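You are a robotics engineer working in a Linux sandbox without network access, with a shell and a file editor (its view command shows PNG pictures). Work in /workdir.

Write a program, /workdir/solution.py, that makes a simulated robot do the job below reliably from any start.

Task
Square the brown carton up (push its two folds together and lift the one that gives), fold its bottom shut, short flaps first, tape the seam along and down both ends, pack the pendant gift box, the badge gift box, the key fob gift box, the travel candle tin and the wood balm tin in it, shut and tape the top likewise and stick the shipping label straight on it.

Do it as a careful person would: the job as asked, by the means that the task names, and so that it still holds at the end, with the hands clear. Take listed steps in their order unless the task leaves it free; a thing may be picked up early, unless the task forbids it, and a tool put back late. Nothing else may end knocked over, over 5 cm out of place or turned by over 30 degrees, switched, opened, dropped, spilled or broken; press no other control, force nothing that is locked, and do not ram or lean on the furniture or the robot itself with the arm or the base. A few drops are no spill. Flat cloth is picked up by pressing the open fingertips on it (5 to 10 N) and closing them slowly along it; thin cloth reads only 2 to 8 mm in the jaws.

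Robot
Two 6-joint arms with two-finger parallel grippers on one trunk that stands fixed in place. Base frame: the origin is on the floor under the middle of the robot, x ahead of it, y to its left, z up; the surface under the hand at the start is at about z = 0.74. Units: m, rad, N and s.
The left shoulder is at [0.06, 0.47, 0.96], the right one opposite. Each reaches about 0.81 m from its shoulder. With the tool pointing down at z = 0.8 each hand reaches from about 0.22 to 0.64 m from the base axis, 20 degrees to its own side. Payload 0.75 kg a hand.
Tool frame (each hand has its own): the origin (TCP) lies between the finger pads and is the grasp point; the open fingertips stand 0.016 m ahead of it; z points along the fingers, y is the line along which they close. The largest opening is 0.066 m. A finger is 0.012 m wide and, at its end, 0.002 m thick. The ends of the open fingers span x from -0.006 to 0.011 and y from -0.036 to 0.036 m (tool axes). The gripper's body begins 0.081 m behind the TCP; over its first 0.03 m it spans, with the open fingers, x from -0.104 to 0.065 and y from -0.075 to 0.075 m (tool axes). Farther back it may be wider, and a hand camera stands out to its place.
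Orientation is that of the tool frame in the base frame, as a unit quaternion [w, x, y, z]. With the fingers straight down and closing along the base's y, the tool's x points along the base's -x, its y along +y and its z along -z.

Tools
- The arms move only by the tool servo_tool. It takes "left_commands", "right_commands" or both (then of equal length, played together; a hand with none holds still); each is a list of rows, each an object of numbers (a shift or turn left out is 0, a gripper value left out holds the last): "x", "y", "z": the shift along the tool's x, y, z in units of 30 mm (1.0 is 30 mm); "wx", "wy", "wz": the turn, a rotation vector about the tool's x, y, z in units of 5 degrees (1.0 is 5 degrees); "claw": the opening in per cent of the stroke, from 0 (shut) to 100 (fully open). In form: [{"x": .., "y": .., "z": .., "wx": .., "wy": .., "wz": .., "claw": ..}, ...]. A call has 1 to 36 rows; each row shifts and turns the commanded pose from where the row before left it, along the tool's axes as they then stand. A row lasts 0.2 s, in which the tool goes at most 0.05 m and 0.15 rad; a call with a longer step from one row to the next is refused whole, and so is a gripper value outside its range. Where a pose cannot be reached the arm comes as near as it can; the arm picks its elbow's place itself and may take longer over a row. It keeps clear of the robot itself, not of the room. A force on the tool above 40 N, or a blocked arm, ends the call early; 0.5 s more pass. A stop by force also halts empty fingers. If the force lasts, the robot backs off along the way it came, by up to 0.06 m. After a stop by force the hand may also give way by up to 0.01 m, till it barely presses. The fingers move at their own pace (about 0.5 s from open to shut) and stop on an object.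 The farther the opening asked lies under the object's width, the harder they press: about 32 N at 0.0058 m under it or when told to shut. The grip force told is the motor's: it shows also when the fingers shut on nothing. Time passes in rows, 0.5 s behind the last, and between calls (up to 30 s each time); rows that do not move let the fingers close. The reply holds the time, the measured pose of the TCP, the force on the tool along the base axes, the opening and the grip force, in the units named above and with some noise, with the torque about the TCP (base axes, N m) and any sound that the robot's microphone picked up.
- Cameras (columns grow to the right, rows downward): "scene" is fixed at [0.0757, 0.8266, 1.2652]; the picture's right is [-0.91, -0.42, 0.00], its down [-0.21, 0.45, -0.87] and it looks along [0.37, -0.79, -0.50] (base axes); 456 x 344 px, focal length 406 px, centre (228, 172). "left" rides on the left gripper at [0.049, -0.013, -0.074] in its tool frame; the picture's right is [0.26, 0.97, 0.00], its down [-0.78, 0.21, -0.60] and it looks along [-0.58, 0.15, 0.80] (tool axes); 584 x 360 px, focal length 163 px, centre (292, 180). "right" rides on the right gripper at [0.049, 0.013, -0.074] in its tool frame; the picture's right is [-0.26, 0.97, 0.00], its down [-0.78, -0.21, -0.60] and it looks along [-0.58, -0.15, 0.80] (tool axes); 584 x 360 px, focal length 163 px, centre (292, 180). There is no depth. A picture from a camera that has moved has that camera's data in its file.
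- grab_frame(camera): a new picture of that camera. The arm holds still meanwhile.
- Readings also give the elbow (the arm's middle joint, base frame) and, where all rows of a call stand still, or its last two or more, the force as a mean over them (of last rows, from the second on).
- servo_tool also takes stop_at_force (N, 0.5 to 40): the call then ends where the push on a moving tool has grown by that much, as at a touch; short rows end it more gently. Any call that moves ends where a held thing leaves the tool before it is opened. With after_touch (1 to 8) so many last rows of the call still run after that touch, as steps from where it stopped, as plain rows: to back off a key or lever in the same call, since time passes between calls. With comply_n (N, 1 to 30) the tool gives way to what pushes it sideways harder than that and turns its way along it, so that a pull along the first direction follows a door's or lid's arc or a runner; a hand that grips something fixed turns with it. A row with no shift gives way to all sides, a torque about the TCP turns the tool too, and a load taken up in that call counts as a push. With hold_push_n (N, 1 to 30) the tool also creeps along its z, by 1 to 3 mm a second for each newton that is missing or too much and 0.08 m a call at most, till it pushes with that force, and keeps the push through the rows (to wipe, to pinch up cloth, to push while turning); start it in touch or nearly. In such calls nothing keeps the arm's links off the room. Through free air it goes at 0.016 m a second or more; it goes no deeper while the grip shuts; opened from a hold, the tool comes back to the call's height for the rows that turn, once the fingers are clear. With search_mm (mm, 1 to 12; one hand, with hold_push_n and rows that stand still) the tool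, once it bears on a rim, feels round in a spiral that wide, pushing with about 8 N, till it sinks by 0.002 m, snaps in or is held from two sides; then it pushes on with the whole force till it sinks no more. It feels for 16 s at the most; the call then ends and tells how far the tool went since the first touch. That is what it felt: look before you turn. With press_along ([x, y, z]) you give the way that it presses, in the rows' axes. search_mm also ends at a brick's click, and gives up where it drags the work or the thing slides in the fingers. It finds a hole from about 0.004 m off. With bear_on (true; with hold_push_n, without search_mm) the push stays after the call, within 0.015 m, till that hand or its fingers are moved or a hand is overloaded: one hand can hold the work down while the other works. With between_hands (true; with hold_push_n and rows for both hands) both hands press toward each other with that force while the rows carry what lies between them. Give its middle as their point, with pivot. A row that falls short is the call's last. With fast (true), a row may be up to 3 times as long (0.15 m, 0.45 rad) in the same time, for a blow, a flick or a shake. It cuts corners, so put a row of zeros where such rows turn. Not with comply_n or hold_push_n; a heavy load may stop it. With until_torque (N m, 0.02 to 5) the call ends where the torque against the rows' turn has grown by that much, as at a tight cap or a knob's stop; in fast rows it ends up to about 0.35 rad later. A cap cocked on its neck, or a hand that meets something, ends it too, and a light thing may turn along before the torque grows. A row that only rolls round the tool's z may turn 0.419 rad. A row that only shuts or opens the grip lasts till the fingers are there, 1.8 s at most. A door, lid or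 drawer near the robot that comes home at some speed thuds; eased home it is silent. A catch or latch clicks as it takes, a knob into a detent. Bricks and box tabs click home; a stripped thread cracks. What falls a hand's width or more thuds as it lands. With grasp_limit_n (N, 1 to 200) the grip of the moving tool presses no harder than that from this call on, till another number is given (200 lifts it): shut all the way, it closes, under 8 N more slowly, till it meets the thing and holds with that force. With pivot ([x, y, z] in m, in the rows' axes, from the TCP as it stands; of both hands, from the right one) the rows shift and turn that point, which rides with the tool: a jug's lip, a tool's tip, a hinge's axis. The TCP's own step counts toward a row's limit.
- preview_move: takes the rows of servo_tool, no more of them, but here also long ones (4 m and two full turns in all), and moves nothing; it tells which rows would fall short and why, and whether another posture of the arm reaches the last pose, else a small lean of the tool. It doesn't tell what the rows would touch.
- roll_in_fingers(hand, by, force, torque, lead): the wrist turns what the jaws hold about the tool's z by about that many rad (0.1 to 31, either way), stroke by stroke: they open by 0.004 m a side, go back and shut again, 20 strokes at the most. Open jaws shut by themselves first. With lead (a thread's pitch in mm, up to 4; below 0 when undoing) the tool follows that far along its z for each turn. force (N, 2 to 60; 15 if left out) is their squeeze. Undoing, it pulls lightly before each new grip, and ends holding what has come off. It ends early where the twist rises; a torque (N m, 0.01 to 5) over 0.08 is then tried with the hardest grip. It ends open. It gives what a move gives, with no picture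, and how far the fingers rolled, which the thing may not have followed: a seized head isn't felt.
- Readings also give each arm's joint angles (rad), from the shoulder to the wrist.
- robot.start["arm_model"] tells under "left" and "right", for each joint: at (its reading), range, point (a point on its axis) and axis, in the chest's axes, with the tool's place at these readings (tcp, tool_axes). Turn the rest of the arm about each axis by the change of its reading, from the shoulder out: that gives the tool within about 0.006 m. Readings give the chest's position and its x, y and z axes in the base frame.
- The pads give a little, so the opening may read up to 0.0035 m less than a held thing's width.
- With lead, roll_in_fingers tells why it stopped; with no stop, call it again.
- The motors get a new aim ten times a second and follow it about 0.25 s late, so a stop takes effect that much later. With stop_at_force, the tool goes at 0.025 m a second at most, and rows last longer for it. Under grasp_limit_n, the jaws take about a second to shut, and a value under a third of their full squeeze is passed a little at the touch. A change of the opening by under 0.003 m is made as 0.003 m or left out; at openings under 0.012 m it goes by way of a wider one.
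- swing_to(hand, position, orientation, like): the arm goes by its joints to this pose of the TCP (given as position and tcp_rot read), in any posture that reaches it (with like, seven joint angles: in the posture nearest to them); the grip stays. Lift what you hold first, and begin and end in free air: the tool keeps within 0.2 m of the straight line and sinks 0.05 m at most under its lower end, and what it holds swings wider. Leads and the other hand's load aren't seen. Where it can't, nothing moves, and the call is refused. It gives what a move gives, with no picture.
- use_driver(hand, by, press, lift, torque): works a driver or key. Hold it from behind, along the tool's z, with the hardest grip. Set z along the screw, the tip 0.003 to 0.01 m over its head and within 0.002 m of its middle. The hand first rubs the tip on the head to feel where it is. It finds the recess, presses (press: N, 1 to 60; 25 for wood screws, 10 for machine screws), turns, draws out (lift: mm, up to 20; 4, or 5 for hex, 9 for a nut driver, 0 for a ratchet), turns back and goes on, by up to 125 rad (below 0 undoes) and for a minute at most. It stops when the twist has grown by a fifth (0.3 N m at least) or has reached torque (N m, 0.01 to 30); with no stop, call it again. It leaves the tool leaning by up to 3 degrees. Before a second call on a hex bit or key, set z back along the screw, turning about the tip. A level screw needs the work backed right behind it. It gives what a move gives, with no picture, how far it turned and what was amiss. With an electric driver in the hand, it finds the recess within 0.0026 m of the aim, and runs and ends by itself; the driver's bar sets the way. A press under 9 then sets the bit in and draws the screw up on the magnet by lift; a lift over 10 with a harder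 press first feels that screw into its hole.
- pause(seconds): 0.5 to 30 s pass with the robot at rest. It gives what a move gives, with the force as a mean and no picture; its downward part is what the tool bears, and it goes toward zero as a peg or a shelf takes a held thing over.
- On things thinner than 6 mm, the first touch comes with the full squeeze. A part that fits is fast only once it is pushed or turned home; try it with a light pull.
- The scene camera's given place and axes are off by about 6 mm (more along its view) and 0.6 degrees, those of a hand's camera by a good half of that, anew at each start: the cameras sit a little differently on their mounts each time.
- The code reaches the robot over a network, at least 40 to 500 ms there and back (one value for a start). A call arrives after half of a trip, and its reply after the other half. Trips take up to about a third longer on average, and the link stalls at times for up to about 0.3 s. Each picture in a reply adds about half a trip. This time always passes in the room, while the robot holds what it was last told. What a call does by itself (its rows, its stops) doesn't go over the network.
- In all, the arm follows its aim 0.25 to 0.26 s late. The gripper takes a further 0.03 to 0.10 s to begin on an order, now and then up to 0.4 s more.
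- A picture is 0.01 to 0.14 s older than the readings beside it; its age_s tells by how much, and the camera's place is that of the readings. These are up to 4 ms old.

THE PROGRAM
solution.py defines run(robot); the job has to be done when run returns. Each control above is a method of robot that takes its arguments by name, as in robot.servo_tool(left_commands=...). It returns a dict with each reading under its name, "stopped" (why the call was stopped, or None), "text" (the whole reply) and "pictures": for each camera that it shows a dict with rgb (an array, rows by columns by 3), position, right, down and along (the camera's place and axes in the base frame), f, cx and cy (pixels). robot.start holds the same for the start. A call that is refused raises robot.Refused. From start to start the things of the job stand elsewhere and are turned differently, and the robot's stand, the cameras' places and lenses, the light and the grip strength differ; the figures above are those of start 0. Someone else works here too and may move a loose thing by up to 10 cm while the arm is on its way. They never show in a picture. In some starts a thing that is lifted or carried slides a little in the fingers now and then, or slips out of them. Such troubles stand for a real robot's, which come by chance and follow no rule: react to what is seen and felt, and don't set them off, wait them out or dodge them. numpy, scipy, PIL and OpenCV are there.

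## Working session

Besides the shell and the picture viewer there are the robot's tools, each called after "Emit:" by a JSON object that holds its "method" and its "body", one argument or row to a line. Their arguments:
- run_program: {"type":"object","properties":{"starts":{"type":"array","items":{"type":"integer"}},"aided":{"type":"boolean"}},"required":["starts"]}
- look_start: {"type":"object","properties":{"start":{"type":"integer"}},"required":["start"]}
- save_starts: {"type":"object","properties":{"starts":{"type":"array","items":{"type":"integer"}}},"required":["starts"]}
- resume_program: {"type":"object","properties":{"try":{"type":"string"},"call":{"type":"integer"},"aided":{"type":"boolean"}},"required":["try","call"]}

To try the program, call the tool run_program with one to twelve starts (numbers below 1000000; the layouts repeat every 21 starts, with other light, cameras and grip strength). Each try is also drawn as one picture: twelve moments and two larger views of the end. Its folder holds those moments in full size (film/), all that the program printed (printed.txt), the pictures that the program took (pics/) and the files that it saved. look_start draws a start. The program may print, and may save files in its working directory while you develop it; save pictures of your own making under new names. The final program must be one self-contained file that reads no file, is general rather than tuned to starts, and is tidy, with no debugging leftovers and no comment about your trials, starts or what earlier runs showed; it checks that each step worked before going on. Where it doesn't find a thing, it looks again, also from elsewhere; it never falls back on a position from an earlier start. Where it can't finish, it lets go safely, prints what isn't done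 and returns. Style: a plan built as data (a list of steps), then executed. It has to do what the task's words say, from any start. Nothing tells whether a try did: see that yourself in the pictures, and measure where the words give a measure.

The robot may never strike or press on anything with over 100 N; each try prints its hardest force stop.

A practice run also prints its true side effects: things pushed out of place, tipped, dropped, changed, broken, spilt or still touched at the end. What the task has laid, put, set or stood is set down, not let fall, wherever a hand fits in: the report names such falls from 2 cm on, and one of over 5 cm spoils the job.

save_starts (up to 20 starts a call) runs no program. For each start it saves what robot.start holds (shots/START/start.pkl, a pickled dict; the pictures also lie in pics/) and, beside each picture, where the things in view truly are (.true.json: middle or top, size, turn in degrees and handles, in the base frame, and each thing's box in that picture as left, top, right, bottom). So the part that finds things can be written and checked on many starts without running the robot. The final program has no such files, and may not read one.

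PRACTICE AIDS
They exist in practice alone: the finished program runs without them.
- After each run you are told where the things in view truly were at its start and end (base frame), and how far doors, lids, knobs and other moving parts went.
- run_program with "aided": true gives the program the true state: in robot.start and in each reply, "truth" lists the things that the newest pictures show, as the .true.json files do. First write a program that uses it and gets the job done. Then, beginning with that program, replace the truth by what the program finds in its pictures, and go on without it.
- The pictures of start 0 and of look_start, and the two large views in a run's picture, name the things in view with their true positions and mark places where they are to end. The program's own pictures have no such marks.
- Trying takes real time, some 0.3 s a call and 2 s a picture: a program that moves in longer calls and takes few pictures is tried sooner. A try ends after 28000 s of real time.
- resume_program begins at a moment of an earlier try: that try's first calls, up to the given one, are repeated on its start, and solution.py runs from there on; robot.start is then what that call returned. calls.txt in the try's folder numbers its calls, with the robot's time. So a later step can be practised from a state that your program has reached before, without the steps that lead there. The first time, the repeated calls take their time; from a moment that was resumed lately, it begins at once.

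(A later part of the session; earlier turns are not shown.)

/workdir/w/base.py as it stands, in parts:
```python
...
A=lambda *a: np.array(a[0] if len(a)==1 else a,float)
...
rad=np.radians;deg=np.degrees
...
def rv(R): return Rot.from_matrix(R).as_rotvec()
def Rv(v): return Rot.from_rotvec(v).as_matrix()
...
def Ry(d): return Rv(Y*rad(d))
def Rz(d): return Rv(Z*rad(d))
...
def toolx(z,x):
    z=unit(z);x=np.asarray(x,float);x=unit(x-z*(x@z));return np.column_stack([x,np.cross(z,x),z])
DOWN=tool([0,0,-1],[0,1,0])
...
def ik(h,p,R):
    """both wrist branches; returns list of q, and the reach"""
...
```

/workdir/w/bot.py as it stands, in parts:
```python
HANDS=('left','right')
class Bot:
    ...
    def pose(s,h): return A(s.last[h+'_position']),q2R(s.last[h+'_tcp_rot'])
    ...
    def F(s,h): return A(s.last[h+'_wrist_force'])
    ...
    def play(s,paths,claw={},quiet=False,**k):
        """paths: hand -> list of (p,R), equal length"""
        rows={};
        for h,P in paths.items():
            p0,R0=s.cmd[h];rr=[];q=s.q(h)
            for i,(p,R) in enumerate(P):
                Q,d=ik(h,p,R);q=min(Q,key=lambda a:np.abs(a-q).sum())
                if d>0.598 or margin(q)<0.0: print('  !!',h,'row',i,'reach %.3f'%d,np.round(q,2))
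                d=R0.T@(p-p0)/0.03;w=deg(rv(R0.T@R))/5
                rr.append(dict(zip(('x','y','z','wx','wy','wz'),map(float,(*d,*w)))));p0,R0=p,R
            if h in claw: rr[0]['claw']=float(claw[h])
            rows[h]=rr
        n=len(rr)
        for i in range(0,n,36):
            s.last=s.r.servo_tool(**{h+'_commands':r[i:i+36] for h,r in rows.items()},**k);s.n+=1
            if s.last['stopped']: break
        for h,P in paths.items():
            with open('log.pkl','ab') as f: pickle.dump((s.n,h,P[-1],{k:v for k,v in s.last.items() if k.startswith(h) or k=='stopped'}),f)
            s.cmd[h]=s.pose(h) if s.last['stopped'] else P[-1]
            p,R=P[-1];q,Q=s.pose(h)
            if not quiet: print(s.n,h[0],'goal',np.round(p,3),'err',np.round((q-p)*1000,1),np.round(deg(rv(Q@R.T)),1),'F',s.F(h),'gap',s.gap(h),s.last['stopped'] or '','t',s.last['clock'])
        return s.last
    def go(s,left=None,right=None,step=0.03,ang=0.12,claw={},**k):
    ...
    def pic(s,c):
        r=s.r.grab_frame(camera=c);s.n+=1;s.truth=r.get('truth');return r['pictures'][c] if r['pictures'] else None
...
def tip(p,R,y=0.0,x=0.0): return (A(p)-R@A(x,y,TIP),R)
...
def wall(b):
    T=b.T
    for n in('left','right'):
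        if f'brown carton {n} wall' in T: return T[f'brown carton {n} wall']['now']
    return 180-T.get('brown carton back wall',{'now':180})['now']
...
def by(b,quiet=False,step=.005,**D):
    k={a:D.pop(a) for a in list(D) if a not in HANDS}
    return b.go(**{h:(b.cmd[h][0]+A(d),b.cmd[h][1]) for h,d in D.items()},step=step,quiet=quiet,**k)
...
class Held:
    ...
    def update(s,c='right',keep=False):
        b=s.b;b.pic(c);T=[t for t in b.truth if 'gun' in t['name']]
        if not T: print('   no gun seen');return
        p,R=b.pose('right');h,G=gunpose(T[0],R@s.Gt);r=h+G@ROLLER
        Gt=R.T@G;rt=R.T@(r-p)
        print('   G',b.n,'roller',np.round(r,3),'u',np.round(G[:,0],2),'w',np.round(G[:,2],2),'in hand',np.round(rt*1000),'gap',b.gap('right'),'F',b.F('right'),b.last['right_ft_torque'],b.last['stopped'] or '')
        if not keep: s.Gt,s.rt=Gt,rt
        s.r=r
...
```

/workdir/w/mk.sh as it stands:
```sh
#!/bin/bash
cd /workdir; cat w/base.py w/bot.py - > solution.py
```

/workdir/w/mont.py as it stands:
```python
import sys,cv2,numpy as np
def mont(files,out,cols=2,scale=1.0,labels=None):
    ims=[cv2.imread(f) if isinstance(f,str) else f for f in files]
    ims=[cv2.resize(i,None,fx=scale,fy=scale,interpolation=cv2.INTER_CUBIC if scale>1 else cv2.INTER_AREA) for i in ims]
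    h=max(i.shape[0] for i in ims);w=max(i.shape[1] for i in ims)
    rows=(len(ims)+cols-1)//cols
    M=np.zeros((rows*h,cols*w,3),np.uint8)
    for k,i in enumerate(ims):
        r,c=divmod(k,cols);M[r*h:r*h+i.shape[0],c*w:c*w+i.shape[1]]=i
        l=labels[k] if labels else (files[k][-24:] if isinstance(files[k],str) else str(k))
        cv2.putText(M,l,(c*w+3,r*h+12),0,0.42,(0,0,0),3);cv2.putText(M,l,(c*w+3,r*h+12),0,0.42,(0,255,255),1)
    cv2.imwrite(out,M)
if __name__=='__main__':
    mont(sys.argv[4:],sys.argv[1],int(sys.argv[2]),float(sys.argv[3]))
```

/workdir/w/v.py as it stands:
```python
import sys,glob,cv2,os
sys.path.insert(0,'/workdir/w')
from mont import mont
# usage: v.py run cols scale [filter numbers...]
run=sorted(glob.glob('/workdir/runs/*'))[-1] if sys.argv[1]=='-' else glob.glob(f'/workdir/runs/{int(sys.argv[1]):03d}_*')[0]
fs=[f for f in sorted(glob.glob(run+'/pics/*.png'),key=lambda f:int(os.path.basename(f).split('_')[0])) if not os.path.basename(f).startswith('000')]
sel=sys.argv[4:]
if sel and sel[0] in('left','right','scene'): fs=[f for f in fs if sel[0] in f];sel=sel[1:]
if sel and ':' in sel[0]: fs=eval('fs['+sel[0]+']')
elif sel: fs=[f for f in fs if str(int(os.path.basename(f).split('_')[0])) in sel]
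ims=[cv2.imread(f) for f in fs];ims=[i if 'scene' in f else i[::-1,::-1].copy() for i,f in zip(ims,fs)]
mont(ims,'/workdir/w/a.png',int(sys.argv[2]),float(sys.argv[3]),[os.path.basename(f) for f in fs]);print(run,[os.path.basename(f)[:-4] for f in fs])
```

```bash
cd /workdir; tail -4 runs/026_start14/calls.txt | cut -c1-150
cat >> w/bot.py <<'E'
PARTS={'':(0,-.076,0),'back wall':(0,.076,0),'left wall':(.11,0,0),'right wall':(-.11,0,0)}
for e,s in(('bottom',-1),('top',1)):
    PARTS.update({f'front {e} flap':(0,-.076,s*.051),f'back {e} flap':(0,.076,s*.051),f'left {e} flap':(.11,0,s*.047),f'right {e} flap':(-.11,0,s*.047)})
def cpose(b,cams=('scene',),say=True):
    """middle and axes (length, width, bottom to top) of the squared carton"""
    T={}
    for c in cams:
        b.pic(c);T.update({t['name']:t for t in b.truth or []})
    b.T=T;P=[];Q=[];o=[]
    for n,t in T.items():
        k=n[13:]
        if n.startswith('brown carton') and k in PARTS:
            P.append(PARTS[k]);Q.append(t['pivot'] if 'flap' in k else t['centre'])
            if 'flap' in k and abs(t['now'])>1: o.append(''.join(w[0] for w in k.split()[:2])+' %g'%t['now'])
    P,Q=A(P),A(Q);M=Rot.align_vectors(Q-Q.mean(0),P-P.mean(0))[0].as_matrix();c=Q.mean(0)-M@P.mean(0)
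    if say: print('   >>',b.n,'c',np.round(c,3),'l',np.round(M[:,0],2),'h',np.round(M[:,2],2),'wall',wall(b),' '.join(o))
    for n,t in T.items():
        if 'tape' in n and 'gun' not in n: print('      ',t)
    return c,M
def ends(c,M,ov,phi=0,tilt=0,up=0.,cam=None):
    """both hands on the end walls; cam is the way the cameras lie in the carton's axes"""
    G={}
    for h,s in(('left',1),('right',-1)):
        R=toolx(-s*M[:,0],M@cam)@Ry(tilt);G[h]=tip(c+M@A(s*(.112-ov),0,up),R)
    return G
def path(b,L,**k): return b.go(left=[g['left'] for g in L],right=[g['right'] for g in L],**k)
def st(b): print('  ',b.n,*[f"{h[0]} err {np.round((b.pose(h)[0]-b.cmd[h][0])*1000)} {np.round(deg(rv(b.pose(h)[1]@b.cmd[h][1].T)))} F {b.F(h)}" for h in HANDS],b.last['stopped'] or '')
M0=np.column_stack([Y,Z,X])
E
python3 - <<'E'
exec(open('/workdir/w/base.py').read());exec(open('/workdir/w/bot.py').read())
for ph in range(-90,271,45):
    G=ends(A(.42,0,.88),Ry(ph)@M0,0,cam=-Y)
    print(ph,[np.round(q,2) for h in HANDS for q in ik(h,*G[h])[0][:1]],np.round(ik('left',*G['left'])[0][1],2))
E
```

```text
24 42.0 s servo_tool
25 42.4 s grab_frame
26 47.5 s servo_tool
27 47.9 s grab_frame
-90 [array([0.38, 0.73, 1.92, 1.9 , 1.4 , 2.04]), array([0.38, 0.73, 1.92, 1.9 , 1.4 , 2.04])] [ 0.38  0.73  1.92 -1.24 -1.4  -1.11]
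-45 [array([0.38, 0.73, 1.92, 1.9 , 1.4 , 2.82]), array([0.38, 0.73, 1.92, 1.9 , 1.4 , 2.82])] [ 0.38  0.73  1.92 -1.24 -1.4  -0.32]
0 [array([ 0.38,  0.73,  1.92,  1.9 ,  1.4 , -2.68]), array([ 0.38,  0.73,  1.92,  1.9 ,  1.4 , -2.68])] [ 0.38  0.73  1.92 -1.24 -1.4   0.47]
45 [array([ 0.38,  0.73,  1.92,  1.9 ,  1.4 , -1.89]), array([ 0.38,  0.73,  1.92,  1.9 ,  1.4 , -1.89])] [ 0.38  0.73  1.92 -1.24 -1.4   1.25]
90 [array([ 0.38,  0.73,  1.92,  1.9 ,  1.4 , -1.11]), array([ 0.38,  0.73,  1.92,  1.9 ,  1.4 , -1.11])] [ 0.38  0.73  1.92 -1.24 -1.4   2.04]
135 [array([ 0.38,  0.73,  1.92,  1.9 ,  1.4 , -0.32]), array([ 0.38,  0.73,  1.92,  1.9 ,  1.4 , -0.32])] [ 0.38  0.73  1.92 -1.24 -1.4   2.82]
180 [array([0.38, 0.73, 1.92, 1.9 , 1.4 , 0.47]), array([0.38, 0.73, 1.92, 1.9 , 1.4 , 0.47])] [ 0.38  0.73  1.92 -1.24 -1.4  -2.68]
225 [array([0.38, 0.73, 1.92, 1.9 , 1.4 , 1.25]), array([0.38, 0.73, 1.92, 1.9 , 1.4 , 1.25])] [ 0.38  0.73  1.92 -1.24 -1.4  -1.89]
270 [array([0.38, 0.73, 1.92, 1.9 , 1.4 , 2.04]), array([0.38, 0.73, 1.92, 1.9 , 1.4 , 2.04])] [ 0.38  0.73  1.92 -1.24 -1.4  -1.11]
```

```bash
cd /workdir; w/mk.sh <<'E'
def run(robot):
    b=Bot(robot);c,M=cpose(b)
    by(b,left=[0,.03,.08],right=[0,-.04,.03],step=.02,quiet=True)
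    cam=-Y
    b.go(**ends(c+Z*.07,M,-.04,tilt=20,cam=cam),claw={'left':80,'right':80},quiet=True)
    G=ends(c,M,-.015,tilt=20,cam=cam);b.go(**G,quiet=True);st(b)
    b.go(**ends(c,M,.014,tilt=20,cam=cam),step=.008,quiet=True);st(b);cpose(b)
    c1=A(.42,0,.91)
    b.go(**ends(c*A(1,1,0)+Z*.90,M,.014,tilt=20,cam=cam),step=.015,quiet=True);st(b);cpose(b)
    path(b,[ends(c1,Ry(p)@M0,.014,tilt=20*np.cos(rad(p)),cam=cam) for p in range(0,91,6)],quiet=True);st(b);cpose(b)
    M=Ry(90)@M0;c=A(.42,0,.868)
    b.go(**ends(c,M,.014,cam=cam),step=.008,quiet=True);st(b);cpose(b)
    b.go(**ends(c,M,-.03,cam=cam),step=.008,quiet=True);st(b);c,M=cpose(b)
    rim=c[2]+.047
    def S(a,r,t,off=.004):
        G={}
        for h,s in(('left',1),('right',-1)):
            l=M[:,0]*s;p=c*A(1,1,0)+Z*rim+l*(.11-r*np.sin(rad(a))+off*np.cos(rad(a)))+Z*(r*np.cos(rad(a))+off*np.sin(rad(a)))
            G[h]=tip(p,Rv(np.cross(Z,l)*rad(t))@Rz(deg(np.arctan2(-M[0,0],M[1,0])))@DOWN)
        return G
    b.go(**S(-20,.06,60),claw={'left':0,'right':0},quiet=True);st(b)
    path(b,[S(a,.055,60-a*.35) for a in range(-10,91,10)],quiet=True,step=.01);st(b);cpose(b)
    path(b,[S(a,.05,28-(a-90)*.25) for a in range(90,141,10)],quiet=True,step=.01);st(b);cpose(b)
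    path(b,[S(a,.05,25) for a in range(130,40,-10)],quiet=True,step=.01);st(b);cpose(b)
E
```

```text
(no output)
```

Emit:
{"method": "resume_program", "body": {
  "try": "026_start14",
  "call": 26,
  "aided": true
}}

```text
start 14: the program ran to its end; ended at 85 s after 21 calls; force stops 0; side effects: none; picture: runs/027_start14/film.png
truly, at the start (base frame, m): brown carton middle [0.425, 0.105, 0.742], turned -90.0 degrees; pendant gift box middle [0.31, 0.295, 0.753], turned -86.0 degrees; brown carton inside top [0.38, 0.105, 0.818], turned -90.0 degrees; badge gift box middle [0.315, 0.39, 0.756], turned -96.0 degrees; key fob gift box middle [0.395, 0.3, 0.751], turned -93.0 degrees; travel candle tin middle [0.405, 0.4, 0.759], turned -90.0 degrees; wood balm tin middle [0.435, -0.39, 0.752], turned -90.0 degrees; shipping label middle [0.54, 0.34, 0.815], turned -90.0 degrees; brown carton back bottom flap middle [0.336, -0.045, 0.751], turned to 0.0 degrees (shut 90.0, open 0.0); brown carton right bottom flap middle [0.34, -0.08, 0.744], turned to -0.0 degrees (shut 90.0, open 0.0); brown carton front bottom flap middle [0.336, 0.105, 0.742], turned to 0.0 degrees (shut 90.0, open 0.0); brown carton back wall middle [0.425, -0.045, 0.751], turned to 178.0 degrees (shut 90.0, open 0.0); brown carton left bottom flap middle [0.34, 0.14, 0.748], turned to 0.0 degrees (shut 90.0, open 0.0); brown carton left wall middle [0.425, 0.14, 0.748], turned to 2.0 degrees (shut 90.0, open 0.0); brown carton back top flap middle [0.514, -0.045, 0.751], turned to 0.0 degrees (shut 90.0, open 0.0); label feeder middle [0.566, 0.34, 0.777], turned -90.0 degrees
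truly, at the end (base frame, m): brown carton middle [0.386, 0.258, 0.742], turned -86.0 degrees; pendant gift box middle [0.304, 0.394, 0.753], turned -85.0 degrees; badge gift box middle [0.308, 0.45, 0.756], turned -85.0 degrees; key fob gift box middle [0.385, 0.408, 0.751], turned -86.0 degrees; travel candle tin middle [0.405, 0.472, 0.759], turned -104.0 degrees; wood balm tin middle [0.435, -0.39, 0.752], turned -90.0 degrees; shipping label middle [0.54, 0.34, 0.82], turned -90.0 degrees; brown carton back wall middle [0.393, 0.155, 0.854], turned to 133.9 degrees (shut 90.0, open 0.0); brown carton back bottom flap middle [0.305, 0.149, 0.854], turned to 0.0 degrees (shut 90.0, open 0.0); brown carton back top flap middle [0.482, 0.161, 0.854], turned to 0.0 degrees (shut 90.0, open 0.0); brown carton right wall middle [0.397, 0.095, 0.796], turned to 46.1 degrees (shut 90.0, open 0.0); brown carton right bottom flap middle [0.313, 0.09, 0.796], turned to -0.0 degrees (shut 90.0, open 0.0); brown carton right top flap middle [0.482, 0.101, 0.796], turned to -0.0 degrees (shut 90.0, open 0.0); brown carton left wall middle [0.382, 0.317, 0.799], turned to 46.1 degrees (shut 90.0, open 0.0); brown carton front bottom flap middle [0.298, 0.252, 0.742], turned to 0.5 degrees (shut 90.0, open 0.0); brown carton left bottom flap middle [0.297, 0.312, 0.799], turned to 0.0 degrees (shut 90.0, open 0.0)
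truly, parts that move: brown carton back bottom flap turns from 90 (shut) to 0 (open) degrees: 0 at the start, 0 to 0 on the way, 0 at the end; brown carton right bottom flap turns from 90 (shut) to 0 (open) degrees: -0 at the start, -0 to -0 on the way, -0 at the end; brown carton front bottom flap turns from 90 (shut) to 0 (open) degrees: 0 at the start, 0 to 0.5 on the way, 0.5 at the end; brown carton back wall turns from 90 (shut) to 0 (open) degrees: 178 at the start, 45 to 178 on the way, 133.9 at the end; brown carton left bottom flap turns from 90 (shut) to 0 (open) degrees: 0 at the start, 0 to 0 on the way, 0 at the end; brown carton left wall turns from 90 (shut) to 0 (open) degrees: 2 at the start, 2 to 135 on the way, 46.1 at the end; brown carton back top flap turns from 90 (shut) to 0 (open) degrees: 0 at the start, 0 to 0 on the way, 0 at the end; brown carton right wall turns from 90 (shut) to 0 (open) degrees: 60.3 at the start, 29.2 to 135 on the way, 46.1 at the end
   >> 1 c [0.413 0.003 0.819] l [0.04 1.   0.02] h [ 1.   -0.04  0.  ] wall 85.8 
   4 l err [-0.  3. 10.] [-0. -1. -0.] F [-4.7  2.6  2.6] r err [ 1. -3.  9.] [ 1. -1.  0.] F [-4.9 -1.4  2.8] 
   5 l err [2. 5. 9.] [ 0. -1.  0.] F [-4.9  2.6  2.5] r err [ 1. -5.  7.] [ 0. -1.  0.] F [-4.8 -3.4  1.9] 
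   >> 6 c [0.412 0.003 0.841] l [ 0.06  0.99 -0.14] h [ 1.   -0.07 -0.02] wall 54.7 
   7 l err [2. 3. 3.] [ 0. -0.  0.] F [ 6.8 -2.6 -3.2] r err [ 2. -3. -0.] [ 0. -1.  0.] F [ 4.5  1.7 -4.6] 
   >> 8 c [0.42  0.035 0.815] l [-0.03  1.    0.06] h [ 1.    0.03 -0.01] wall 76.1 
   9 l err [4. 5. 6.] [-0. -1.  0.] F [ 6.6 -0.5 -0.6] r err [ 5. -6.  3.] [ 0. -1.  0.] F [ 5.3 -2.4 -2.4] 
   >> 10 c [0.399 0.039 0.808] l [-0.07  0.99  0.11] h [1.   0.07 0.  ] wall 61.8 
   11 l err [ 1.  5. 11.] [ 0. -1.  0.] F [-3.9  4.5  4.6] r err [ 2. -5.  6.] [ 0. -0.  0.] F [-4.9 -5.2  3.5] 
   >> 12 c [0.394 0.059 0.786] l [-0.04  0.98  0.19] h [ 1.    0.04 -0.  ] wall 39.1 
   13 l err [ 1. -2.  4.] [-0. -0. -0.] F [ 4.1 -2.5 -3.1] r err [-1.  5.  2.] [ 0. -0.  1.] F [ 4.7  2.4 -2.1] 
   >> 14 c [0.394 0.079 0.786] l [-0.05  0.98  0.19] h [ 1.    0.05 -0.  ] wall 39.7 
   15 l err [-0. -1.  5.] [-1. -1. -0.] F [ 5.8 -1.1 -2.8] r err [-5. -4. -6.] [-0.  1.  1.] F [-0.3  0.3 -4.1] 
   16 l err [ 3.  8. 11.] [-1. -1.  1.] F [-4.3  5.6  3.8] r err [ 12. -16.   2.] [-1. -1. -1.] F [ -6.7 -10.9  -0.9] 
   >> 17 c [0.395 0.172 0.799] l [-0.06  0.97  0.24] h [1.   0.06 0.01] wall 46.7 
   18 l err [-0.  1. 10.] [-1. -1.  0.] F [-4.9  3.7  1.4] r err [ 2. -3.  7.] [ 0. -1.  0.] F [-4.  -5.8  1.2] 
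   >> 19 c [0.392 0.187 0.786] l [-0.    0.92  0.39] h [ 1.    0.03 -0.06] wall 29.2 
   20 l err [-2.  2. -1.] [ 0. -0.  0.] F [ 2.  -1.5 -4.1] r err [-1. -1. -6.] [-1. -0.  0.] F [ 6.1  7.8 -2.3] 
   >> 21 c [0.391 0.202 0.799] l [-0.04  0.97  0.24] h [1.   0.04 0.01] wall 46.1
```

```bash
cd /workdir; python3 w/v.py - 2 1.6 scene :4
```

```text
/workdir/runs/027_start14 ['037_scene', '043_scene', '045_scene', '047_scene']
```

View /workdir/w/a.png

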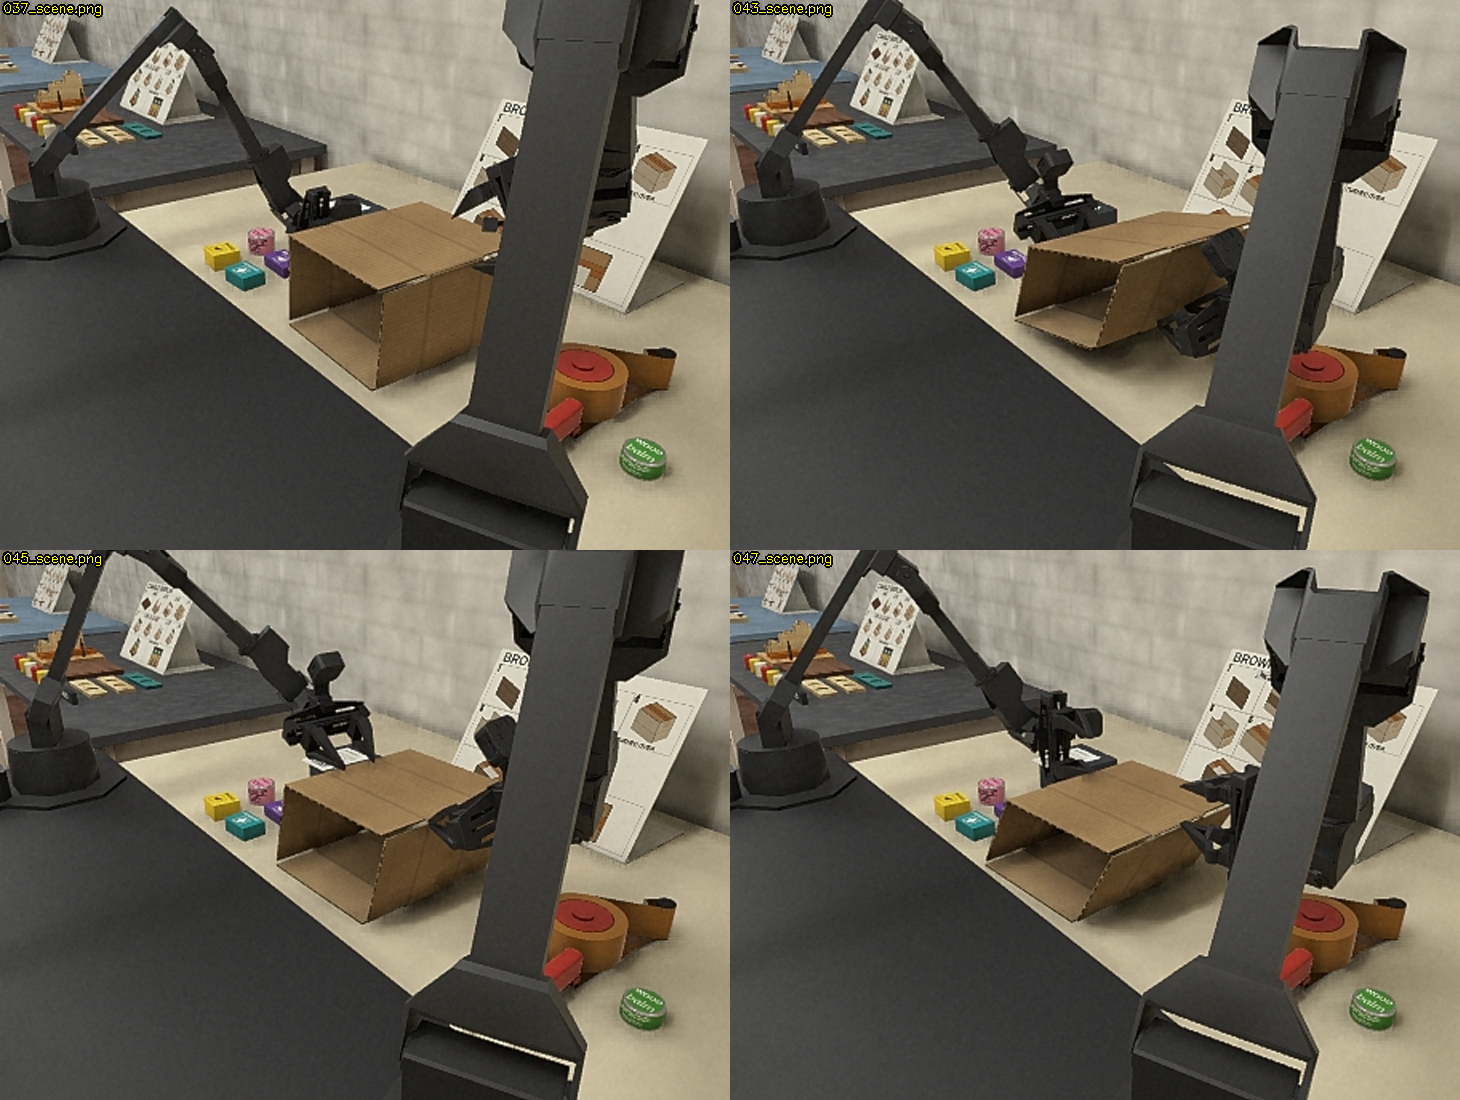

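```bash
cd /workdir; cat >> w/bot.py <<'E'
def ends(c,M,ov,tilt=0,w=0.,up=0.,cam=-Z):
    G={}
    for h,s in(('left',1),('right',-1)):
        R=toolx(-s*M[:,0],M@cam)@Ry(tilt);G[h]=tip(c+M@A(s*(.112-ov),w,up),R)
    return G
def shorts(c,M,a,r,t,off=.004):
    G={};rim=c[2]+.047
    for h,s in(('left',1),('right',-1)):
        l=M[:,0]*s;p=c*A(1,1,0)+Z*rim+l*(.11-r*np.sin(rad(a))+off*np.cos(rad(a)))+Z*(r*np.cos(rad(a))+off*np.sin(rad(a)))
        G[h]=tip(p,Rv(np.cross(Z,l)*rad(t))@Rz(deg(np.arctan2(-M[0,0],M[1,0])))@DOWN)
    return G
E
w/mk.sh <<'E'
def run(robot):
    b=Bot(robot);c,M=cpose(b);M=Rz(deg(np.arctan2(M[1,2],M[0,2])))@M0
    by(b,left=[0,.03,.08],right=[0,-.04,.03],step=.02,quiet=True)
    k=dict(w=.018,up=-.012)
    b.go(**ends(c+Z*.07,M,-.04,**k),claw={'left':100,'right':100},quiet=True)
    G=ends(c,M,-.015,**k);b.go(**G,quiet=True);st(b)
    b.go(**ends(c,M,.012,**k),step=.008,quiet=True);st(b);cpose(b)
    c1=A(.42,0,.91)
    b.go(**ends(c*A(1,1,0)+Z*.90,M,.012,**k),step=.015,quiet=True);st(b);cpose(b)
    path(b,[ends(c1,Ry(p)@M0,.012,**k) for p in range(0,91,6)],quiet=True);st(b);c,M=cpose(b)
    if c[2]<.88: return
    M=Ry(90)@M0;c=A(.42,0,.868-(c[2]-.91)-.008)
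    b.go(**ends(c,M,.012,**k),step=.008,quiet=True);st(b);cpose(b)
    b.go(**ends(c,M,-.03,**k),step=.008,quiet=True);st(b);c,M=cpose(b)
    S=lambda *a: shorts(c,M,*a)
    b.go(**ends(c+Z*.1,M,-.04,tilt=-20,**k),quiet=True)
    b.go(**S(-20,.06,60),claw={'left':0,'right':0},quiet=True);st(b)
    path(b,[S(a,.055,60-a*.35) for a in range(-10,91,10)],quiet=True,step=.01);st(b);cpose(b)
    path(b,[S(a,.05,28-(a-90)*.25) for a in range(90,141,10)],quiet=True,step=.01);st(b);cpose(b)
    path(b,[S(a,.05,25) for a in range(130,40,-10)],quiet=True,step=.01);st(b);cpose(b)
E
```

```text
(no output)
```

Emit:
{"method": "resume_program", "body": {
  "try": "026_start14",
  "call": 26,
  "aided": true
}}

```text
start 14: the program ran to its end; ended at 87 s after 22 calls; force stops 2, the hardest at 44 N; side effects: none; picture: runs/028_start14/film.png
truly, at the start (base frame, m): brown carton middle [0.425, 0.105, 0.742], turned -90.0 degrees; pendant gift box middle [0.31, 0.295, 0.753], turned -86.0 degrees; brown carton inside top [0.38, 0.105, 0.818], turned -90.0 degrees; badge gift box middle [0.315, 0.39, 0.756], turned -96.0 degrees; key fob gift box middle [0.395, 0.3, 0.751], turned -93.0 degrees; travel candle tin middle [0.405, 0.4, 0.759], turned -90.0 degrees; wood balm tin middle [0.435, -0.39, 0.752], turned -90.0 degrees; shipping label middle [0.54, 0.34, 0.815], turned -90.0 degrees; brown carton back bottom flap middle [0.336, -0.045, 0.751], turned to 0.0 degrees (shut 90.0, open 0.0); brown carton right bottom flap middle [0.34, -0.08, 0.744], turned to -0.0 degrees (shut 90.0, open 0.0); brown carton front bottom flap middle [0.336, 0.105, 0.742], turned to 0.0 degrees (shut 90.0, open 0.0); brown carton back wall middle [0.425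, -0.045, 0.751], turned to 178.0 degrees (shut 90.0, open 0.0); brown carton left bottom flap middle [0.34, 0.14, 0.748], turned to 0.0 degrees (shut 90.0, open 0.0); brown carton left wall middle [0.425, 0.14, 0.748], turned to 2.0 degrees (shut 90.0, open 0.0); brown carton back top flap middle [0.514, -0.045, 0.751], turned to 0.0 degrees (shut 90.0, open 0.0); label feeder middle [0.566, 0.34, 0.777], turned -90.0 degrees
truly, at the end (base frame, m): brown carton middle [0.34, 0.006, 0.866], turned -89.0 degrees; pendant gift box middle [0.31, 0.295, 0.753], turned -86.0 degrees; brown carton inside top [0.416, 0.007, 0.911], turned -89.0 degrees; badge gift box middle [0.315, 0.39, 0.756], turned -96.0 degrees; key fob gift box middle [0.395, 0.301, 0.751], turned -92.0 degrees; travel candle tin middle [0.405, 0.4, 0.759], turned -90.0 degrees; wood balm tin middle [0.435, -0.39, 0.752], turned -90.0 degrees; shipping label middle [0.54, 0.34, 0.815], turned -90.0 degrees; brown carton left bottom flap middle [0.414, 0.081, 0.925], turned to 72.8 degrees (shut 90.0, open 0.0); brown carton right bottom flap middle [0.419, -0.07, 0.925], turned to 71.8 degrees (shut 90.0, open 0.0); brown carton left wall middle [0.414, 0.117, 0.866], turned to 88.7 degrees (shut 90.0, open 0.0); brown carton right wall middle [0.419, -0.106, 0.866], turned to 88.7 degrees (shut 90.0, open 0.0); brown carton back bottom flap middle [0.493, 0.005, 0.955], turned to 0.1 degrees (shut 90.0, open 0.0); brown carton front bottom flap middle [0.34, 0.006, 0.955], turned to 0.5 degrees (shut 90.0, open 0.0); brown carton back wall middle [0.493, 0.005, 0.866], turned to 91.3 degrees (shut 90.0, open 0.0); brown carton left top flap middle [0.414, 0.117, 0.782], turned to -0.0 degrees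 (shut 90.0, open 0.0)
truly, parts that move: brown carton back bottom flap turns from 90 (shut) to 0 (open) degrees: 0 at the start, 0 to 0.1 on the way, 0.1 at the end; brown carton right bottom flap turns from 90 (shut) to 0 (open) degrees: -0 at the start, -0 to 130.8 on the way, 71.8 at the end; brown carton front bottom flap turns from 90 (shut) to 0 (open) degrees: 0 at the start, 0 to 0.5 on the way, 0.5 at the end; brown carton back wall turns from 90 (shut) to 0 (open) degrees: 178 at the start, 89.5 to 178 on the way, 91.3 at the end; brown carton left bottom flap turns from 90 (shut) to 0 (open) degrees: 0 at the start, 0 to 133.3 on the way, 72.8 at the end; brown carton left wall turns from 90 (shut) to 0 (open) degrees: 2 at the start, 2 to 90.5 on the way, 88.7 at the end; brown carton back top flap turns from 90 (shut) to 0 (open) degrees: 0 at the start, 0 to 0 on the way, 0 at the end; brown carton left top flap turns from 90 (shut) to 0 (open) degrees: -0 at the start, -0 to -0 on the way, -0 at the end
   >> 1 c [0.413 0.003 0.819] l [0.03 1.   0.02] h [ 1.   -0.03 -0.  ] wall 85.8 
   4 l err [ 0.  3. 10.] [ 0. -1.  0.] F [-4.1  1.9  3.2] r err [-1. -3.  8.] [-0. -1.  0.] F [-4.2 -0.8  3.4] 
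   5 l err [15. 19. 10.] [-0. -1.  2.] F [-4.8 12.   3.5] r err [ 11. -15.   9.] [ 1. -1. -1.] F [ -6.3 -12.6   5. ] 
   >> 6 c [0.426 0.005 0.819] l [ 0.05  1.   -0.  ] h [ 1.   -0.05 -0.  ] wall 90.4 
   7 l err [18. 19.  1.] [ 0. -0.  3.] F [ 7.1  7.2 -6.9] r err [ 13. -16.   1.] [ 0. -0. -2.] F [ 3.9 -6.7 -5.7] 
   >> 8 c [0.429 0.006 0.89 ] l [0.04 1.   0.  ] h [ 1.   -0.04 -0.01] wall 89.9 
   9 l err [11. 18.  9.] [ 0. -1.  2.] F [-5.  10.7  3.3] r err [ 10. -17.   7.] [ 0. -1. -2.] F [ -4.4 -11.6   2.1] 
   >> 10 c [0.417 0.003 0.909] l [0.   1.   0.07] h [ 0.01  0.07 -1.  ] wall 90.5 
   11 l err [0. 0. 0.] [0. 0. 0.] F [ 2.   0.4 -1.6] r err [0. 0. 0.] [0. 0. 0.] F [0.6 0.1 2. ] stopped in row 7 (right hand): the force on the tool passed its limit at 43 N (the readings are from after the stop); the commanded pose is now the measured one
   >> 12 c [0.422 0.005 0.869] l [-0.01  1.   -0.03] h [-0.   -0.03 -1.  ] wall 89.0 
   13 l err [0. 0. 0.] [0. 0. 0.] F [-2.7  0.9  1.2] r err [0. 0. 0.] [0. 0. 0.] F [-0.6 -1.6  1.9] stopped in row 7 (right hand): the force on the tool passed its limit at 44 N (the readings are from after the stop); the commanded pose is now the measured one
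   >> 14 c [0.422 0.005 0.866] l [-0.01  1.    0.  ] h [ 0.  0. -1.] wall 88.8 
   16 l err [ 1.  1. -6.] [0. 1. 0.] F [ 6.5 -2.2 -2.7] r err [ 1. -1. -5.] [-0.  1. -0.] F [ 6.2  2.3 -1.5] 
   17 l err [6. 8. 5.] [-0. -1.  1.] F [-5.   7.1  2.4] r err [ 8. -9.  4.] [ 0. -1. -1.] F [-5.1 -7.9  2.3] 
   >> 18 c [0.422 0.005 0.866] l [-0.01  1.   -0.  ] h [ 0. -0. -1.] wall 88.8 rb 85.6 lb 83.9
   19 l err [-0. -1.  5.] [-1. -1.  0.] F [-4.3  2.9  1.4] r err [0. 1. 5.] [ 1. -1. -1.] F [-5.7 -3.8  1.9] 
   >> 20 c [0.415 0.005 0.866] l [-0.01  1.    0.  ] h [-0.  0. -1.] wall 88.8 rb 130.8 lb 133.3
   21 l err [ -2.  -0. -13.] [1. 1. 0.] F [ 2.7 -3.1 -3.2] r err [ -0.  -0. -12.] [-1.  1. -0.] F [ 4.8  4.5 -1.5] 
   >> 22 c [0.416 0.006 0.866] l [-0.02  1.    0.  ] h [-0.  0. -1.] wall 88.7 lb 72.8 rb 71.8
```

```bash
cd /workdir; tail -3 runs/028_start14/calls.txt; cat >> w/bot.py <<'E'
def longs(c,M,a,r,t=42,dy=.02,off=.006):
    G={};rim=c[2]+.051;l=M[:,0];f=np.cross(l,Z)
    for h,s in(('left',1),('right',-1)):
        o=-f*s;p=c*A(1,1,0)+Z*rim+l*s*dy+o*(.076-r*np.sin(rad(a))+off*np.cos(rad(a)))+Z*(r*np.cos(rad(a))+off*.5*np.sin(rad(a)))
        G[h]=tip(p,Rv(np.cross(Z,l*s)*rad(t))@Rz(deg(np.arctan2(-M[0,0],M[1,0])))@DOWN)
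    return G
E
w/mk.sh <<'E'
def run(robot):
    b=Bot(robot);c,M=cpose(b)
    S=lambda *a,**k: longs(c,M,*a,**k)
    G=S(0,.11,dy=.04);b.go(**G,quiet=True)
    b.go(**S(-15,.11),quiet=True);b.go(**S(-20,.055),quiet=True);st(b)
    path(b,[S(a,.055) for a in range(-10,61,10)],quiet=True,step=.01);st(b);cpose(b)
    path(b,[S(a,.055) for a in range(70,96,5)],quiet=True,step=.01);st(b);cpose(b)
    path(b,[S(a,.055) for a in range(100,116,5)],quiet=True,step=.01);st(b);cpose(b)
    path(b,[S(a,.055,t=35,dy=.03) for a in range(120,136,5)],quiet=True,step=.01);st(b);cpose(b)
    path(b,[S(a,.055,dy=.03) for a in range(130,0,-10)],quiet=True,step=.01);st(b);cpose(b)
E
```

```text
46 82.9 s grab_frame
47 86.0 s servo_tool
48 86.5 s grab_frame
```

Emit:
{"method": "resume_program", "body": {
  "try": "028_start14",
  "call": 47,
  "aided": true
}}

```text
start 14: the program ran to its end; ended at 107 s after 14 calls; force stops 2, the hardest at 44 N; side effects: none; picture: runs/029_start14/film.png
truly, at the start (base frame, m): brown carton middle [0.425, 0.105, 0.742], turned -90.0 degrees; pendant gift box middle [0.31, 0.295, 0.753], turned -86.0 degrees; brown carton inside top [0.38, 0.105, 0.818], turned -90.0 degrees; badge gift box middle [0.315, 0.39, 0.756], turned -96.0 degrees; key fob gift box middle [0.395, 0.3, 0.751], turned -93.0 degrees; travel candle tin middle [0.405, 0.4, 0.759], turned -90.0 degrees; wood balm tin middle [0.435, -0.39, 0.752], turned -90.0 degrees; shipping label middle [0.54, 0.34, 0.815], turned -90.0 degrees; brown carton back bottom flap middle [0.336, -0.045, 0.751], turned to 0.0 degrees (shut 90.0, open 0.0); brown carton right bottom flap middle [0.34, -0.08, 0.744], turned to -0.0 degrees (shut 90.0, open 0.0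); brown carton front bottom flap middle [0.336, 0.105, 0.742], turned to 0.0 degrees (shut 90.0, open 0.0); brown carton back wall middle [0.425, -0.045, 0.751], turned to 178.0 degrees (shut 90.0, open 0.0); brown carton left bottom flap middle [0.34, 0.14, 0.748], turned to 0.0 degrees (shut 90.0, open 0.0); brown carton left wall middle [0.425, 0.14, 0.748], turned to 2.0 degrees (shut 90.0, open 0.0); brown carton back top flap middle [0.514, -0.045, 0.751], turned to 0.0 degrees (shut 90.0, open 0.0); label feeder middle [0.566, 0.34, 0.777], turned -90.0 degrees
truly, at the end (base frame, m): brown carton middle [0.336, 0.012, 0.866], turned -90.0 degrees; pendant gift box middle [0.31, 0.295, 0.753], turned -86.0 degrees; brown carton inside top [0.413, 0.012, 0.911], turned -90.0 degrees; badge gift box middle [0.315, 0.39, 0.756], turned -96.0 degrees; key fob gift box middle [0.395, 0.301, 0.751], turned -92.0 degrees; travel candle tin middle [0.405, 0.4, 0.759], turned -90.0 degrees; wood balm tin middle [0.435, -0.39, 0.752], turned -90.0 degrees; shipping label middle [0.54, 0.34, 0.815], turned -90.0 degrees; brown carton front bottom flap middle [0.336, 0.012, 0.955], turned to 0.5 degrees (shut 90.0, open 0.0); brown carton back bottom flap middle [0.489, 0.005, 0.955], turned to 0.1 degrees (shut 90.0, open 0.0); brown carton left bottom flap middle [0.412, 0.083, 0.92], turned to 79.8 degrees (shut 90.0, open 0.0); brown carton right bottom flap middle [0.414, -0.067, 0.925], turned to 71.7 degrees (shut 90.0, open 0.0); brown carton back wall middle [0.49, 0.005, 0.866], turned to 92.6 degrees (shut 90.0, open 0.0); brown carton left wall middle [0.414, 0.12, 0.866], turned to 87.4 degrees (shut 90.0, open 0.0); brown carton right wall middle [0.412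, -0.103, 0.866], turned to 87.4 degrees (shut 90.0, open 0.0); brown carton front top flap middle [0.337, 0.012, 0.778], turned to 1.2 degrees (shut 90.0, open 0.0)
truly, parts that move: brown carton back bottom flap turns from 90 (shut) to 0 (open) degrees: 0 at the start, 0 to 0.1 on the way, 0.1 at the end; brown carton right bottom flap turns from 90 (shut) to 0 (open) degrees: -0 at the start, -0 to 130.8 on the way, 71.7 at the end; brown carton front bottom flap turns from 90 (shut) to 0 (open) degrees: 0 at the start, 0 to 0.5 on the way, 0.5 at the end; brown carton back wall turns from 90 (shut) to 0 (open) degrees: 178 at the start, 89.5 to 178 on the way, 92.6 at the end; brown carton left bottom flap turns from 90 (shut) to 0 (open) degrees: 0 at the start, 0 to 133.3 on the way, 79.8 at the end; brown carton left wall turns from 90 (shut) to 0 (open) degrees: 2 at the start, 2 to 90.5 on the way, 87.4 at the end; brown carton back top flap turns from 90 (shut) to 0 (open) degrees: 0 at the start, 0 to 0 on the way, -0 at the end; brown carton left top flap turns from 90 (shut) to 0 (open) degrees: -0 at the start, -0 to -0 on the way, -0 at the end
   >> 1 c [0.416 0.006 0.866] l [-0.02  1.    0.  ] h [-0.  0. -1.] wall 88.7 lb 72.8 rb 71.8
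  !! right row 1 reach 0.606 [0.59 0.99 0.2  0.6  1.51 0.67]
   4 l err [-6.  2. 44.] [-1. -2. -0.] F [ 0.5 -0.4  2.3] r err [12. -2. 41.] [-0.  0. -0.] F [12.3  9.   1.9] 
   5 l err [-7.  4. 39.] [-0. -1. -0.] F [-5.3  3.9 -1.8] r err [11. -2. 44.] [-1.  0.  0.] F [9.8 7.9 0.5] 
   >> 6 c [0.416 0.006 0.866] l [-0.01  1.   -0.  ] h [ 0.  0. -1.] wall 88.7 lb 72.8 rb 71.8 ft 2
   7 l err [-4.  0. 46.] [-1. -2. -0.] F [ 1.6 -1.1  2. ] r err [11. -2. 47.] [-0. -0.  0.] F [7.5 6.4 0.5] 
   >> 8 c [0.416 0.006 0.866] l [-0.01  1.   -0.  ] h [ 0.  0. -1.] wall 88.7 lb 72.8 rb 71.8 ft 2
   9 l err [-2.  1. 46.] [-1. -1.  0.] F [ 2.1 -0.6  3.9] r err [10.  0. 61.] [ 1. -1.  0.] F [ 2.1 -0.7  2.6] 
   >> 10 c [0.416 0.006 0.866] l [-0.01  1.    0.  ] h [-0.  0. -1.] wall 88.7 lb 72.8 rb 71.8 ft 2
   11 l err [ 1.  1. 46.] [-1. -2.  0.] F [ 3.1 -0.7  3.2] r err [ 6. -1. 56.] [ 0. -1.  0.] F [-7.4 -6.4 -0.4] 
   >> 12 c [0.415 0.009 0.866] l [-0.01  1.    0.  ] h [-0.  0. -1.] wall 87.4 lb 77.8 rb 71.7 ft 1.7
   13 l err [-2.  1. 31.] [ 0. -1.  0.] F [ 5.6 -5.6  0.8] r err [ 7. -2. 57.] [ 0. -1.  0.] F [-9.4 -7.5 -2.7] 
   >> 14 c [0.413 0.009 0.866] l [0.02 1.   0.  ] h [-0.  0. -1.] wall 87.4 lb 79.8 rb 71.7 ft 1.2
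```

```bash
cd /workdir; python3 - <<'E'
s=open('w/bot.py').read()
s=s.replace("""            if s.last['stopped']: break
""","""            if s.last['stopped']: break
            if 'short' in s.last['text'] or 'reach' in s.last['text']: print('  TEXT',s.last['text'][:330])
""")
open('w/bot.py','w').write(s)
E
w/mk.sh <<'E'
def run(robot):
    b=Bot(robot);c,M=cpose(b)
    S=lambda *a,**k: longs(c,M,*a,**k)
    b.go(**S(0,.095,t=55,dy=.05),quiet=True);st(b)
    b.go(**S(-10,.095,t=55),quiet=True);b.go(**S(-17,.055,t=50),quiet=True);st(b);print(b.last['text'][:200])
    path(b,[S(a,.055) for a in range(-10,61,10)],quiet=True,step=.01);st(b);cpose(b)
    path(b,[S(a,.055) for a in range(70,96,5)],quiet=True,step=.01);st(b);cpose(b)
    path(b,[S(a,.055) for a in range(100,116,5)],quiet=True,step=.01);st(b);cpose(b)
    path(b,[S(a,.055,dy=.03) for a in range(110,0,-10)],quiet=True,step=.01);st(b);cpose(b)
    b.go(**S(0,.11,t=55,dy=.05),quiet=True)
    b.go(right=(A(.62,-.05,1.05),DOWN),left=b.cmd['left'],quiet=True);st(b);print(b.last['text'])
E
```

```text
(no output)
```

Emit:
{"method": "resume_program", "body": {
  "try": "028_start14",
  "call": 47,
  "aided": true
}}

```text
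start 14: the program ran to its end; ended at 109 s after 14 calls; force stops 0; side effects: none; picture: runs/030_start14/film.png
truly, at the start (base frame, m): brown carton middle [0.425, 0.105, 0.742], turned -90.0 degrees; pendant gift box middle [0.31, 0.295, 0.753], turned -86.0 degrees; brown carton inside top [0.38, 0.105, 0.818], turned -90.0 degrees; badge gift box middle [0.315, 0.39, 0.756], turned -96.0 degrees; key fob gift box middle [0.395, 0.3, 0.751], turned -93.0 degrees; travel candle tin middle [0.405, 0.4, 0.759], turned -90.0 degrees; wood balm tin middle [0.435, -0.39, 0.752], turned -90.0 degrees; shipping label middle [0.54, 0.34, 0.815], turned -90.0 degrees; brown carton back bottom flap middle [0.336, -0.045, 0.751], turned to 0.0 degrees (shut 90.0, open 0.0); brown carton right bottom flap middle [0.34, -0.08, 0.744], turned to -0.0 degrees (shut 90.0, open 0.0); brown carton front bottom flap middle [0.336, 0.105, 0.742], turned to 0.0 degrees (shut 90.0, open 0.0); brown carton back wall middle [0.425, -0.045, 0.751], turned to 178.0 degrees (shut 90.0, open 0.0); brown carton left bottom flap middle [0.34, 0.14, 0.748], turned to 0.0 degrees (shut 90.0, open 0.0); brown carton left wall middle [0.425, 0.14, 0.748], turned to 2.0 degrees (shut 90.0, open 0.0); brown carton back top flap middle [0.514, -0.045, 0.751], turned to 0.0 degrees (shut 90.0, open 0.0); label feeder middle [0.566, 0.34, 0.777], turned -90.0 degrees
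truly, at the end (base frame, m): brown carton middle [0.362, 0.011, 0.866], turned -119.0 degrees; pendant gift box middle [0.31, 0.295, 0.753], turned -86.0 degrees; brown carton inside top [0.429, -0.026, 0.911], turned -119.0 degrees; badge gift box middle [0.315, 0.39, 0.756], turned -96.0 degrees; key fob gift box middle [0.395, 0.301, 0.751], turned -92.0 degrees; travel candle tin middle [0.405, 0.4, 0.759], turned -90.0 degrees; wood balm tin middle [0.435, -0.39, 0.752], turned -90.0 degrees; shipping label middle [0.54, 0.34, 0.815], turned -90.0 degrees; brown carton front bottom flap middle [0.363, 0.011, 0.955], turned to 1.4 degrees (shut 90.0, open 0.0); brown carton back bottom flap middle [0.494, -0.065, 0.955], turned to 1.4 degrees (shut 90.0, open 0.0); brown carton left bottom flap middle [0.464, 0.039, 0.925], turned to 72.6 degrees (shut 90.0, open 0.0); brown carton back wall middle [0.495, -0.066, 0.866], turned to 91.2 degrees (shut 90.0, open 0.0); brown carton right bottom flap middle [0.392, -0.094, 0.925], turned to 71.5 degrees (shut 90.0, open 0.0); brown carton left wall middle [0.483, 0.071, 0.866], turned to 88.8 degrees (shut 90.0, open 0.0); brown carton right wall middle [0.374, -0.125, 0.866], turned to 88.8 degrees (shut 90.0, open 0.0); brown carton front top flap middle [0.362, 0.011, 0.778], turned to 1.1 degrees (shut 90.0, open 0.0)
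truly, parts that move: brown carton back bottom flap turns from 90 (shut) to 0 (open) degrees: 0 at the start, 0 to 9.2 on the way, 1.4 at the end; brown carton right bottom flap turns from 90 (shut) to 0 (open) degrees: -0 at the start, -0 to 72.2 on the way, 71.5 at the end; brown carton front bottom flap turns from 90 (shut) to 0 (open) degrees: 0 at the start, 0 to 9.2 on the way, 1.4 at the end; brown carton back wall turns from 90 (shut) to 0 (open) degrees: 178 at the start, 89.5 to 178 on the way, 91.2 at the end; brown carton left bottom flap turns from 90 (shut) to 0 (open) degrees: 0 at the start, 0 to 72.8 on the way, 72.6 at the end; brown carton left wall turns from 90 (shut) to 0 (open) degrees: 2 at the start, 2 to 90.5 on the way, 88.8 at the end; brown carton back top flap turns from 90 (shut) to 0 (open) degrees: 0 at the start, -0.3 to 0.8 on the way, -0.3 at the end; brown carton right wall turns from 90 (shut) to 0 (open) degrees: 88.7 at the start, 88.7 to 90.5 on the way, 88.8 at the end
0. 0. 0.] F [ 3.4 -1.2 -0.5] stopped in row 13 (right hand): the arm was blocked (hand on something outside); the commanded pose is now the measured one
   >> 10 c [ 0.438 -0.029  0.866] l [ 0.37  0.93 -0.  ] h [-0.  0. -1.] wall 90.3 fb 7.3 bb 6.7 lb 72.8 rb 71.9
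   11 l err [0. 0. 0.] [0. 0. 0.] F [-0.3  2.5  1.2] r err [0. 0. 0.] [0. 0. 0.] F [ 2.3 -0.6  2.2] stopped in row 13 (right hand): the arm was blocked (hand on something outside); the commanded pose is now the measured one
   >> 12 c [ 0.435 -0.027  0.867] l [0.41 0.91 0.  ] h [-0.  0. -1.] wall 90.5 fb 6.6 bb 7 lb 72.8 rb 71.8 ft 1.1
  !! right row 2 reach 0.614 [0.55 0.97 0.2  0.54 1.6  0.66]
  !! right row 3 reach 0.639 [0.57 0.96 0.2  0.45 1.67 0.67]
  !! right row 4 reach 0.663 [0.58 0.96 0.2  0.36 1.73 0.68]
  !! right row 5 reach 0.687 [0.6  0.96 0.2  0.27 1.79 0.68]
  !! right row 6 reach 0.711 [0.61 0.96 0.2  0.18 1.85 0.67]
  !! right row 7 reach 0.735 [0.63 0.97 0.2  0.09 1.91 0.66]
  !! right row 8 reach 0.758 [0.64 0.98 0.2  0.   1.96 0.64]
  TEXT clock: 109.1
left_position: [0.3351, 0.0646, 1.0307]
left_tcp_rot: [0.002, -0.009, 0.889, -0.459]
left_wrist_force: [5.3, -5.2, -0.7]
left_ft_torque: [0.03, -0.12, 0.1]
left_finger_gap: 0.0
left_grip_force: 16.4
left_joint angles: [0.726, 0.086, 0.0, 1.852, 1.051, 0.766, 0.11]
left_elbow: [0.1231, 0.414, 1.2541]
right_position: 
   14 l err [ 2. -3. -6.] [0. 0. 0.] F [ 5.3 -5.2 -0.7] r err [-87.  -3.  -3.] [39. -0.  1.] F [-3.6 -2.1 -0.2] 
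clock: 109.1
left_position: [0.3351, 0.0646, 1.0307]
left_tcp_rot: [0.002, -0.009, 0.889, -0.459]
left_wrist_force: [5.3, -5.2, -0.7]
left_ft_torque: [0.03, -0.12, 0.1]
left_finger_gap: 0.0
left_grip_force: 16.4
left_joint angles: [0.726, 0.086, 0.0, 1.852, 1.051, 0.766, 0.11]
left_elbow: [0.1231, 0.414, 1.2541]
right_position: [0.5332, -0.053, 1.0469]
right_tcp_rot: [0.003, -0.011, 0.941, 0.337]
right_wrist_force: [-3.6, -2.1, -0.2]
right_ft_torque: [0.16, -0.1, -0.06]
right_finger_gap: 0.0
right_grip_force: 16.4
right_joint angles: [0.55, 0.93, 0.0, 0.267, 0.572, 1.545, 0.63]
right_elbow: [0.2951, -0.326, 1.0921]
right hand out of reach, approached as far as the arm can: row 3 (row 3: the arm is stretched; short by 0.005 m and 0.035 rad)
left joints allow a turn about the tool's z of: [3.142, -2.967]
right joints allow a turn about the tool's z of: [2.443, -3.665]
chest position: [0.0002, 0.0001, 0.96]
chest axes: [[1.0, 0.0, 0.0], [0.0, 1.0, 0.0], [0.0, 0.0, 1.0]]
stops so far: 5, the hardest at 44 N
```

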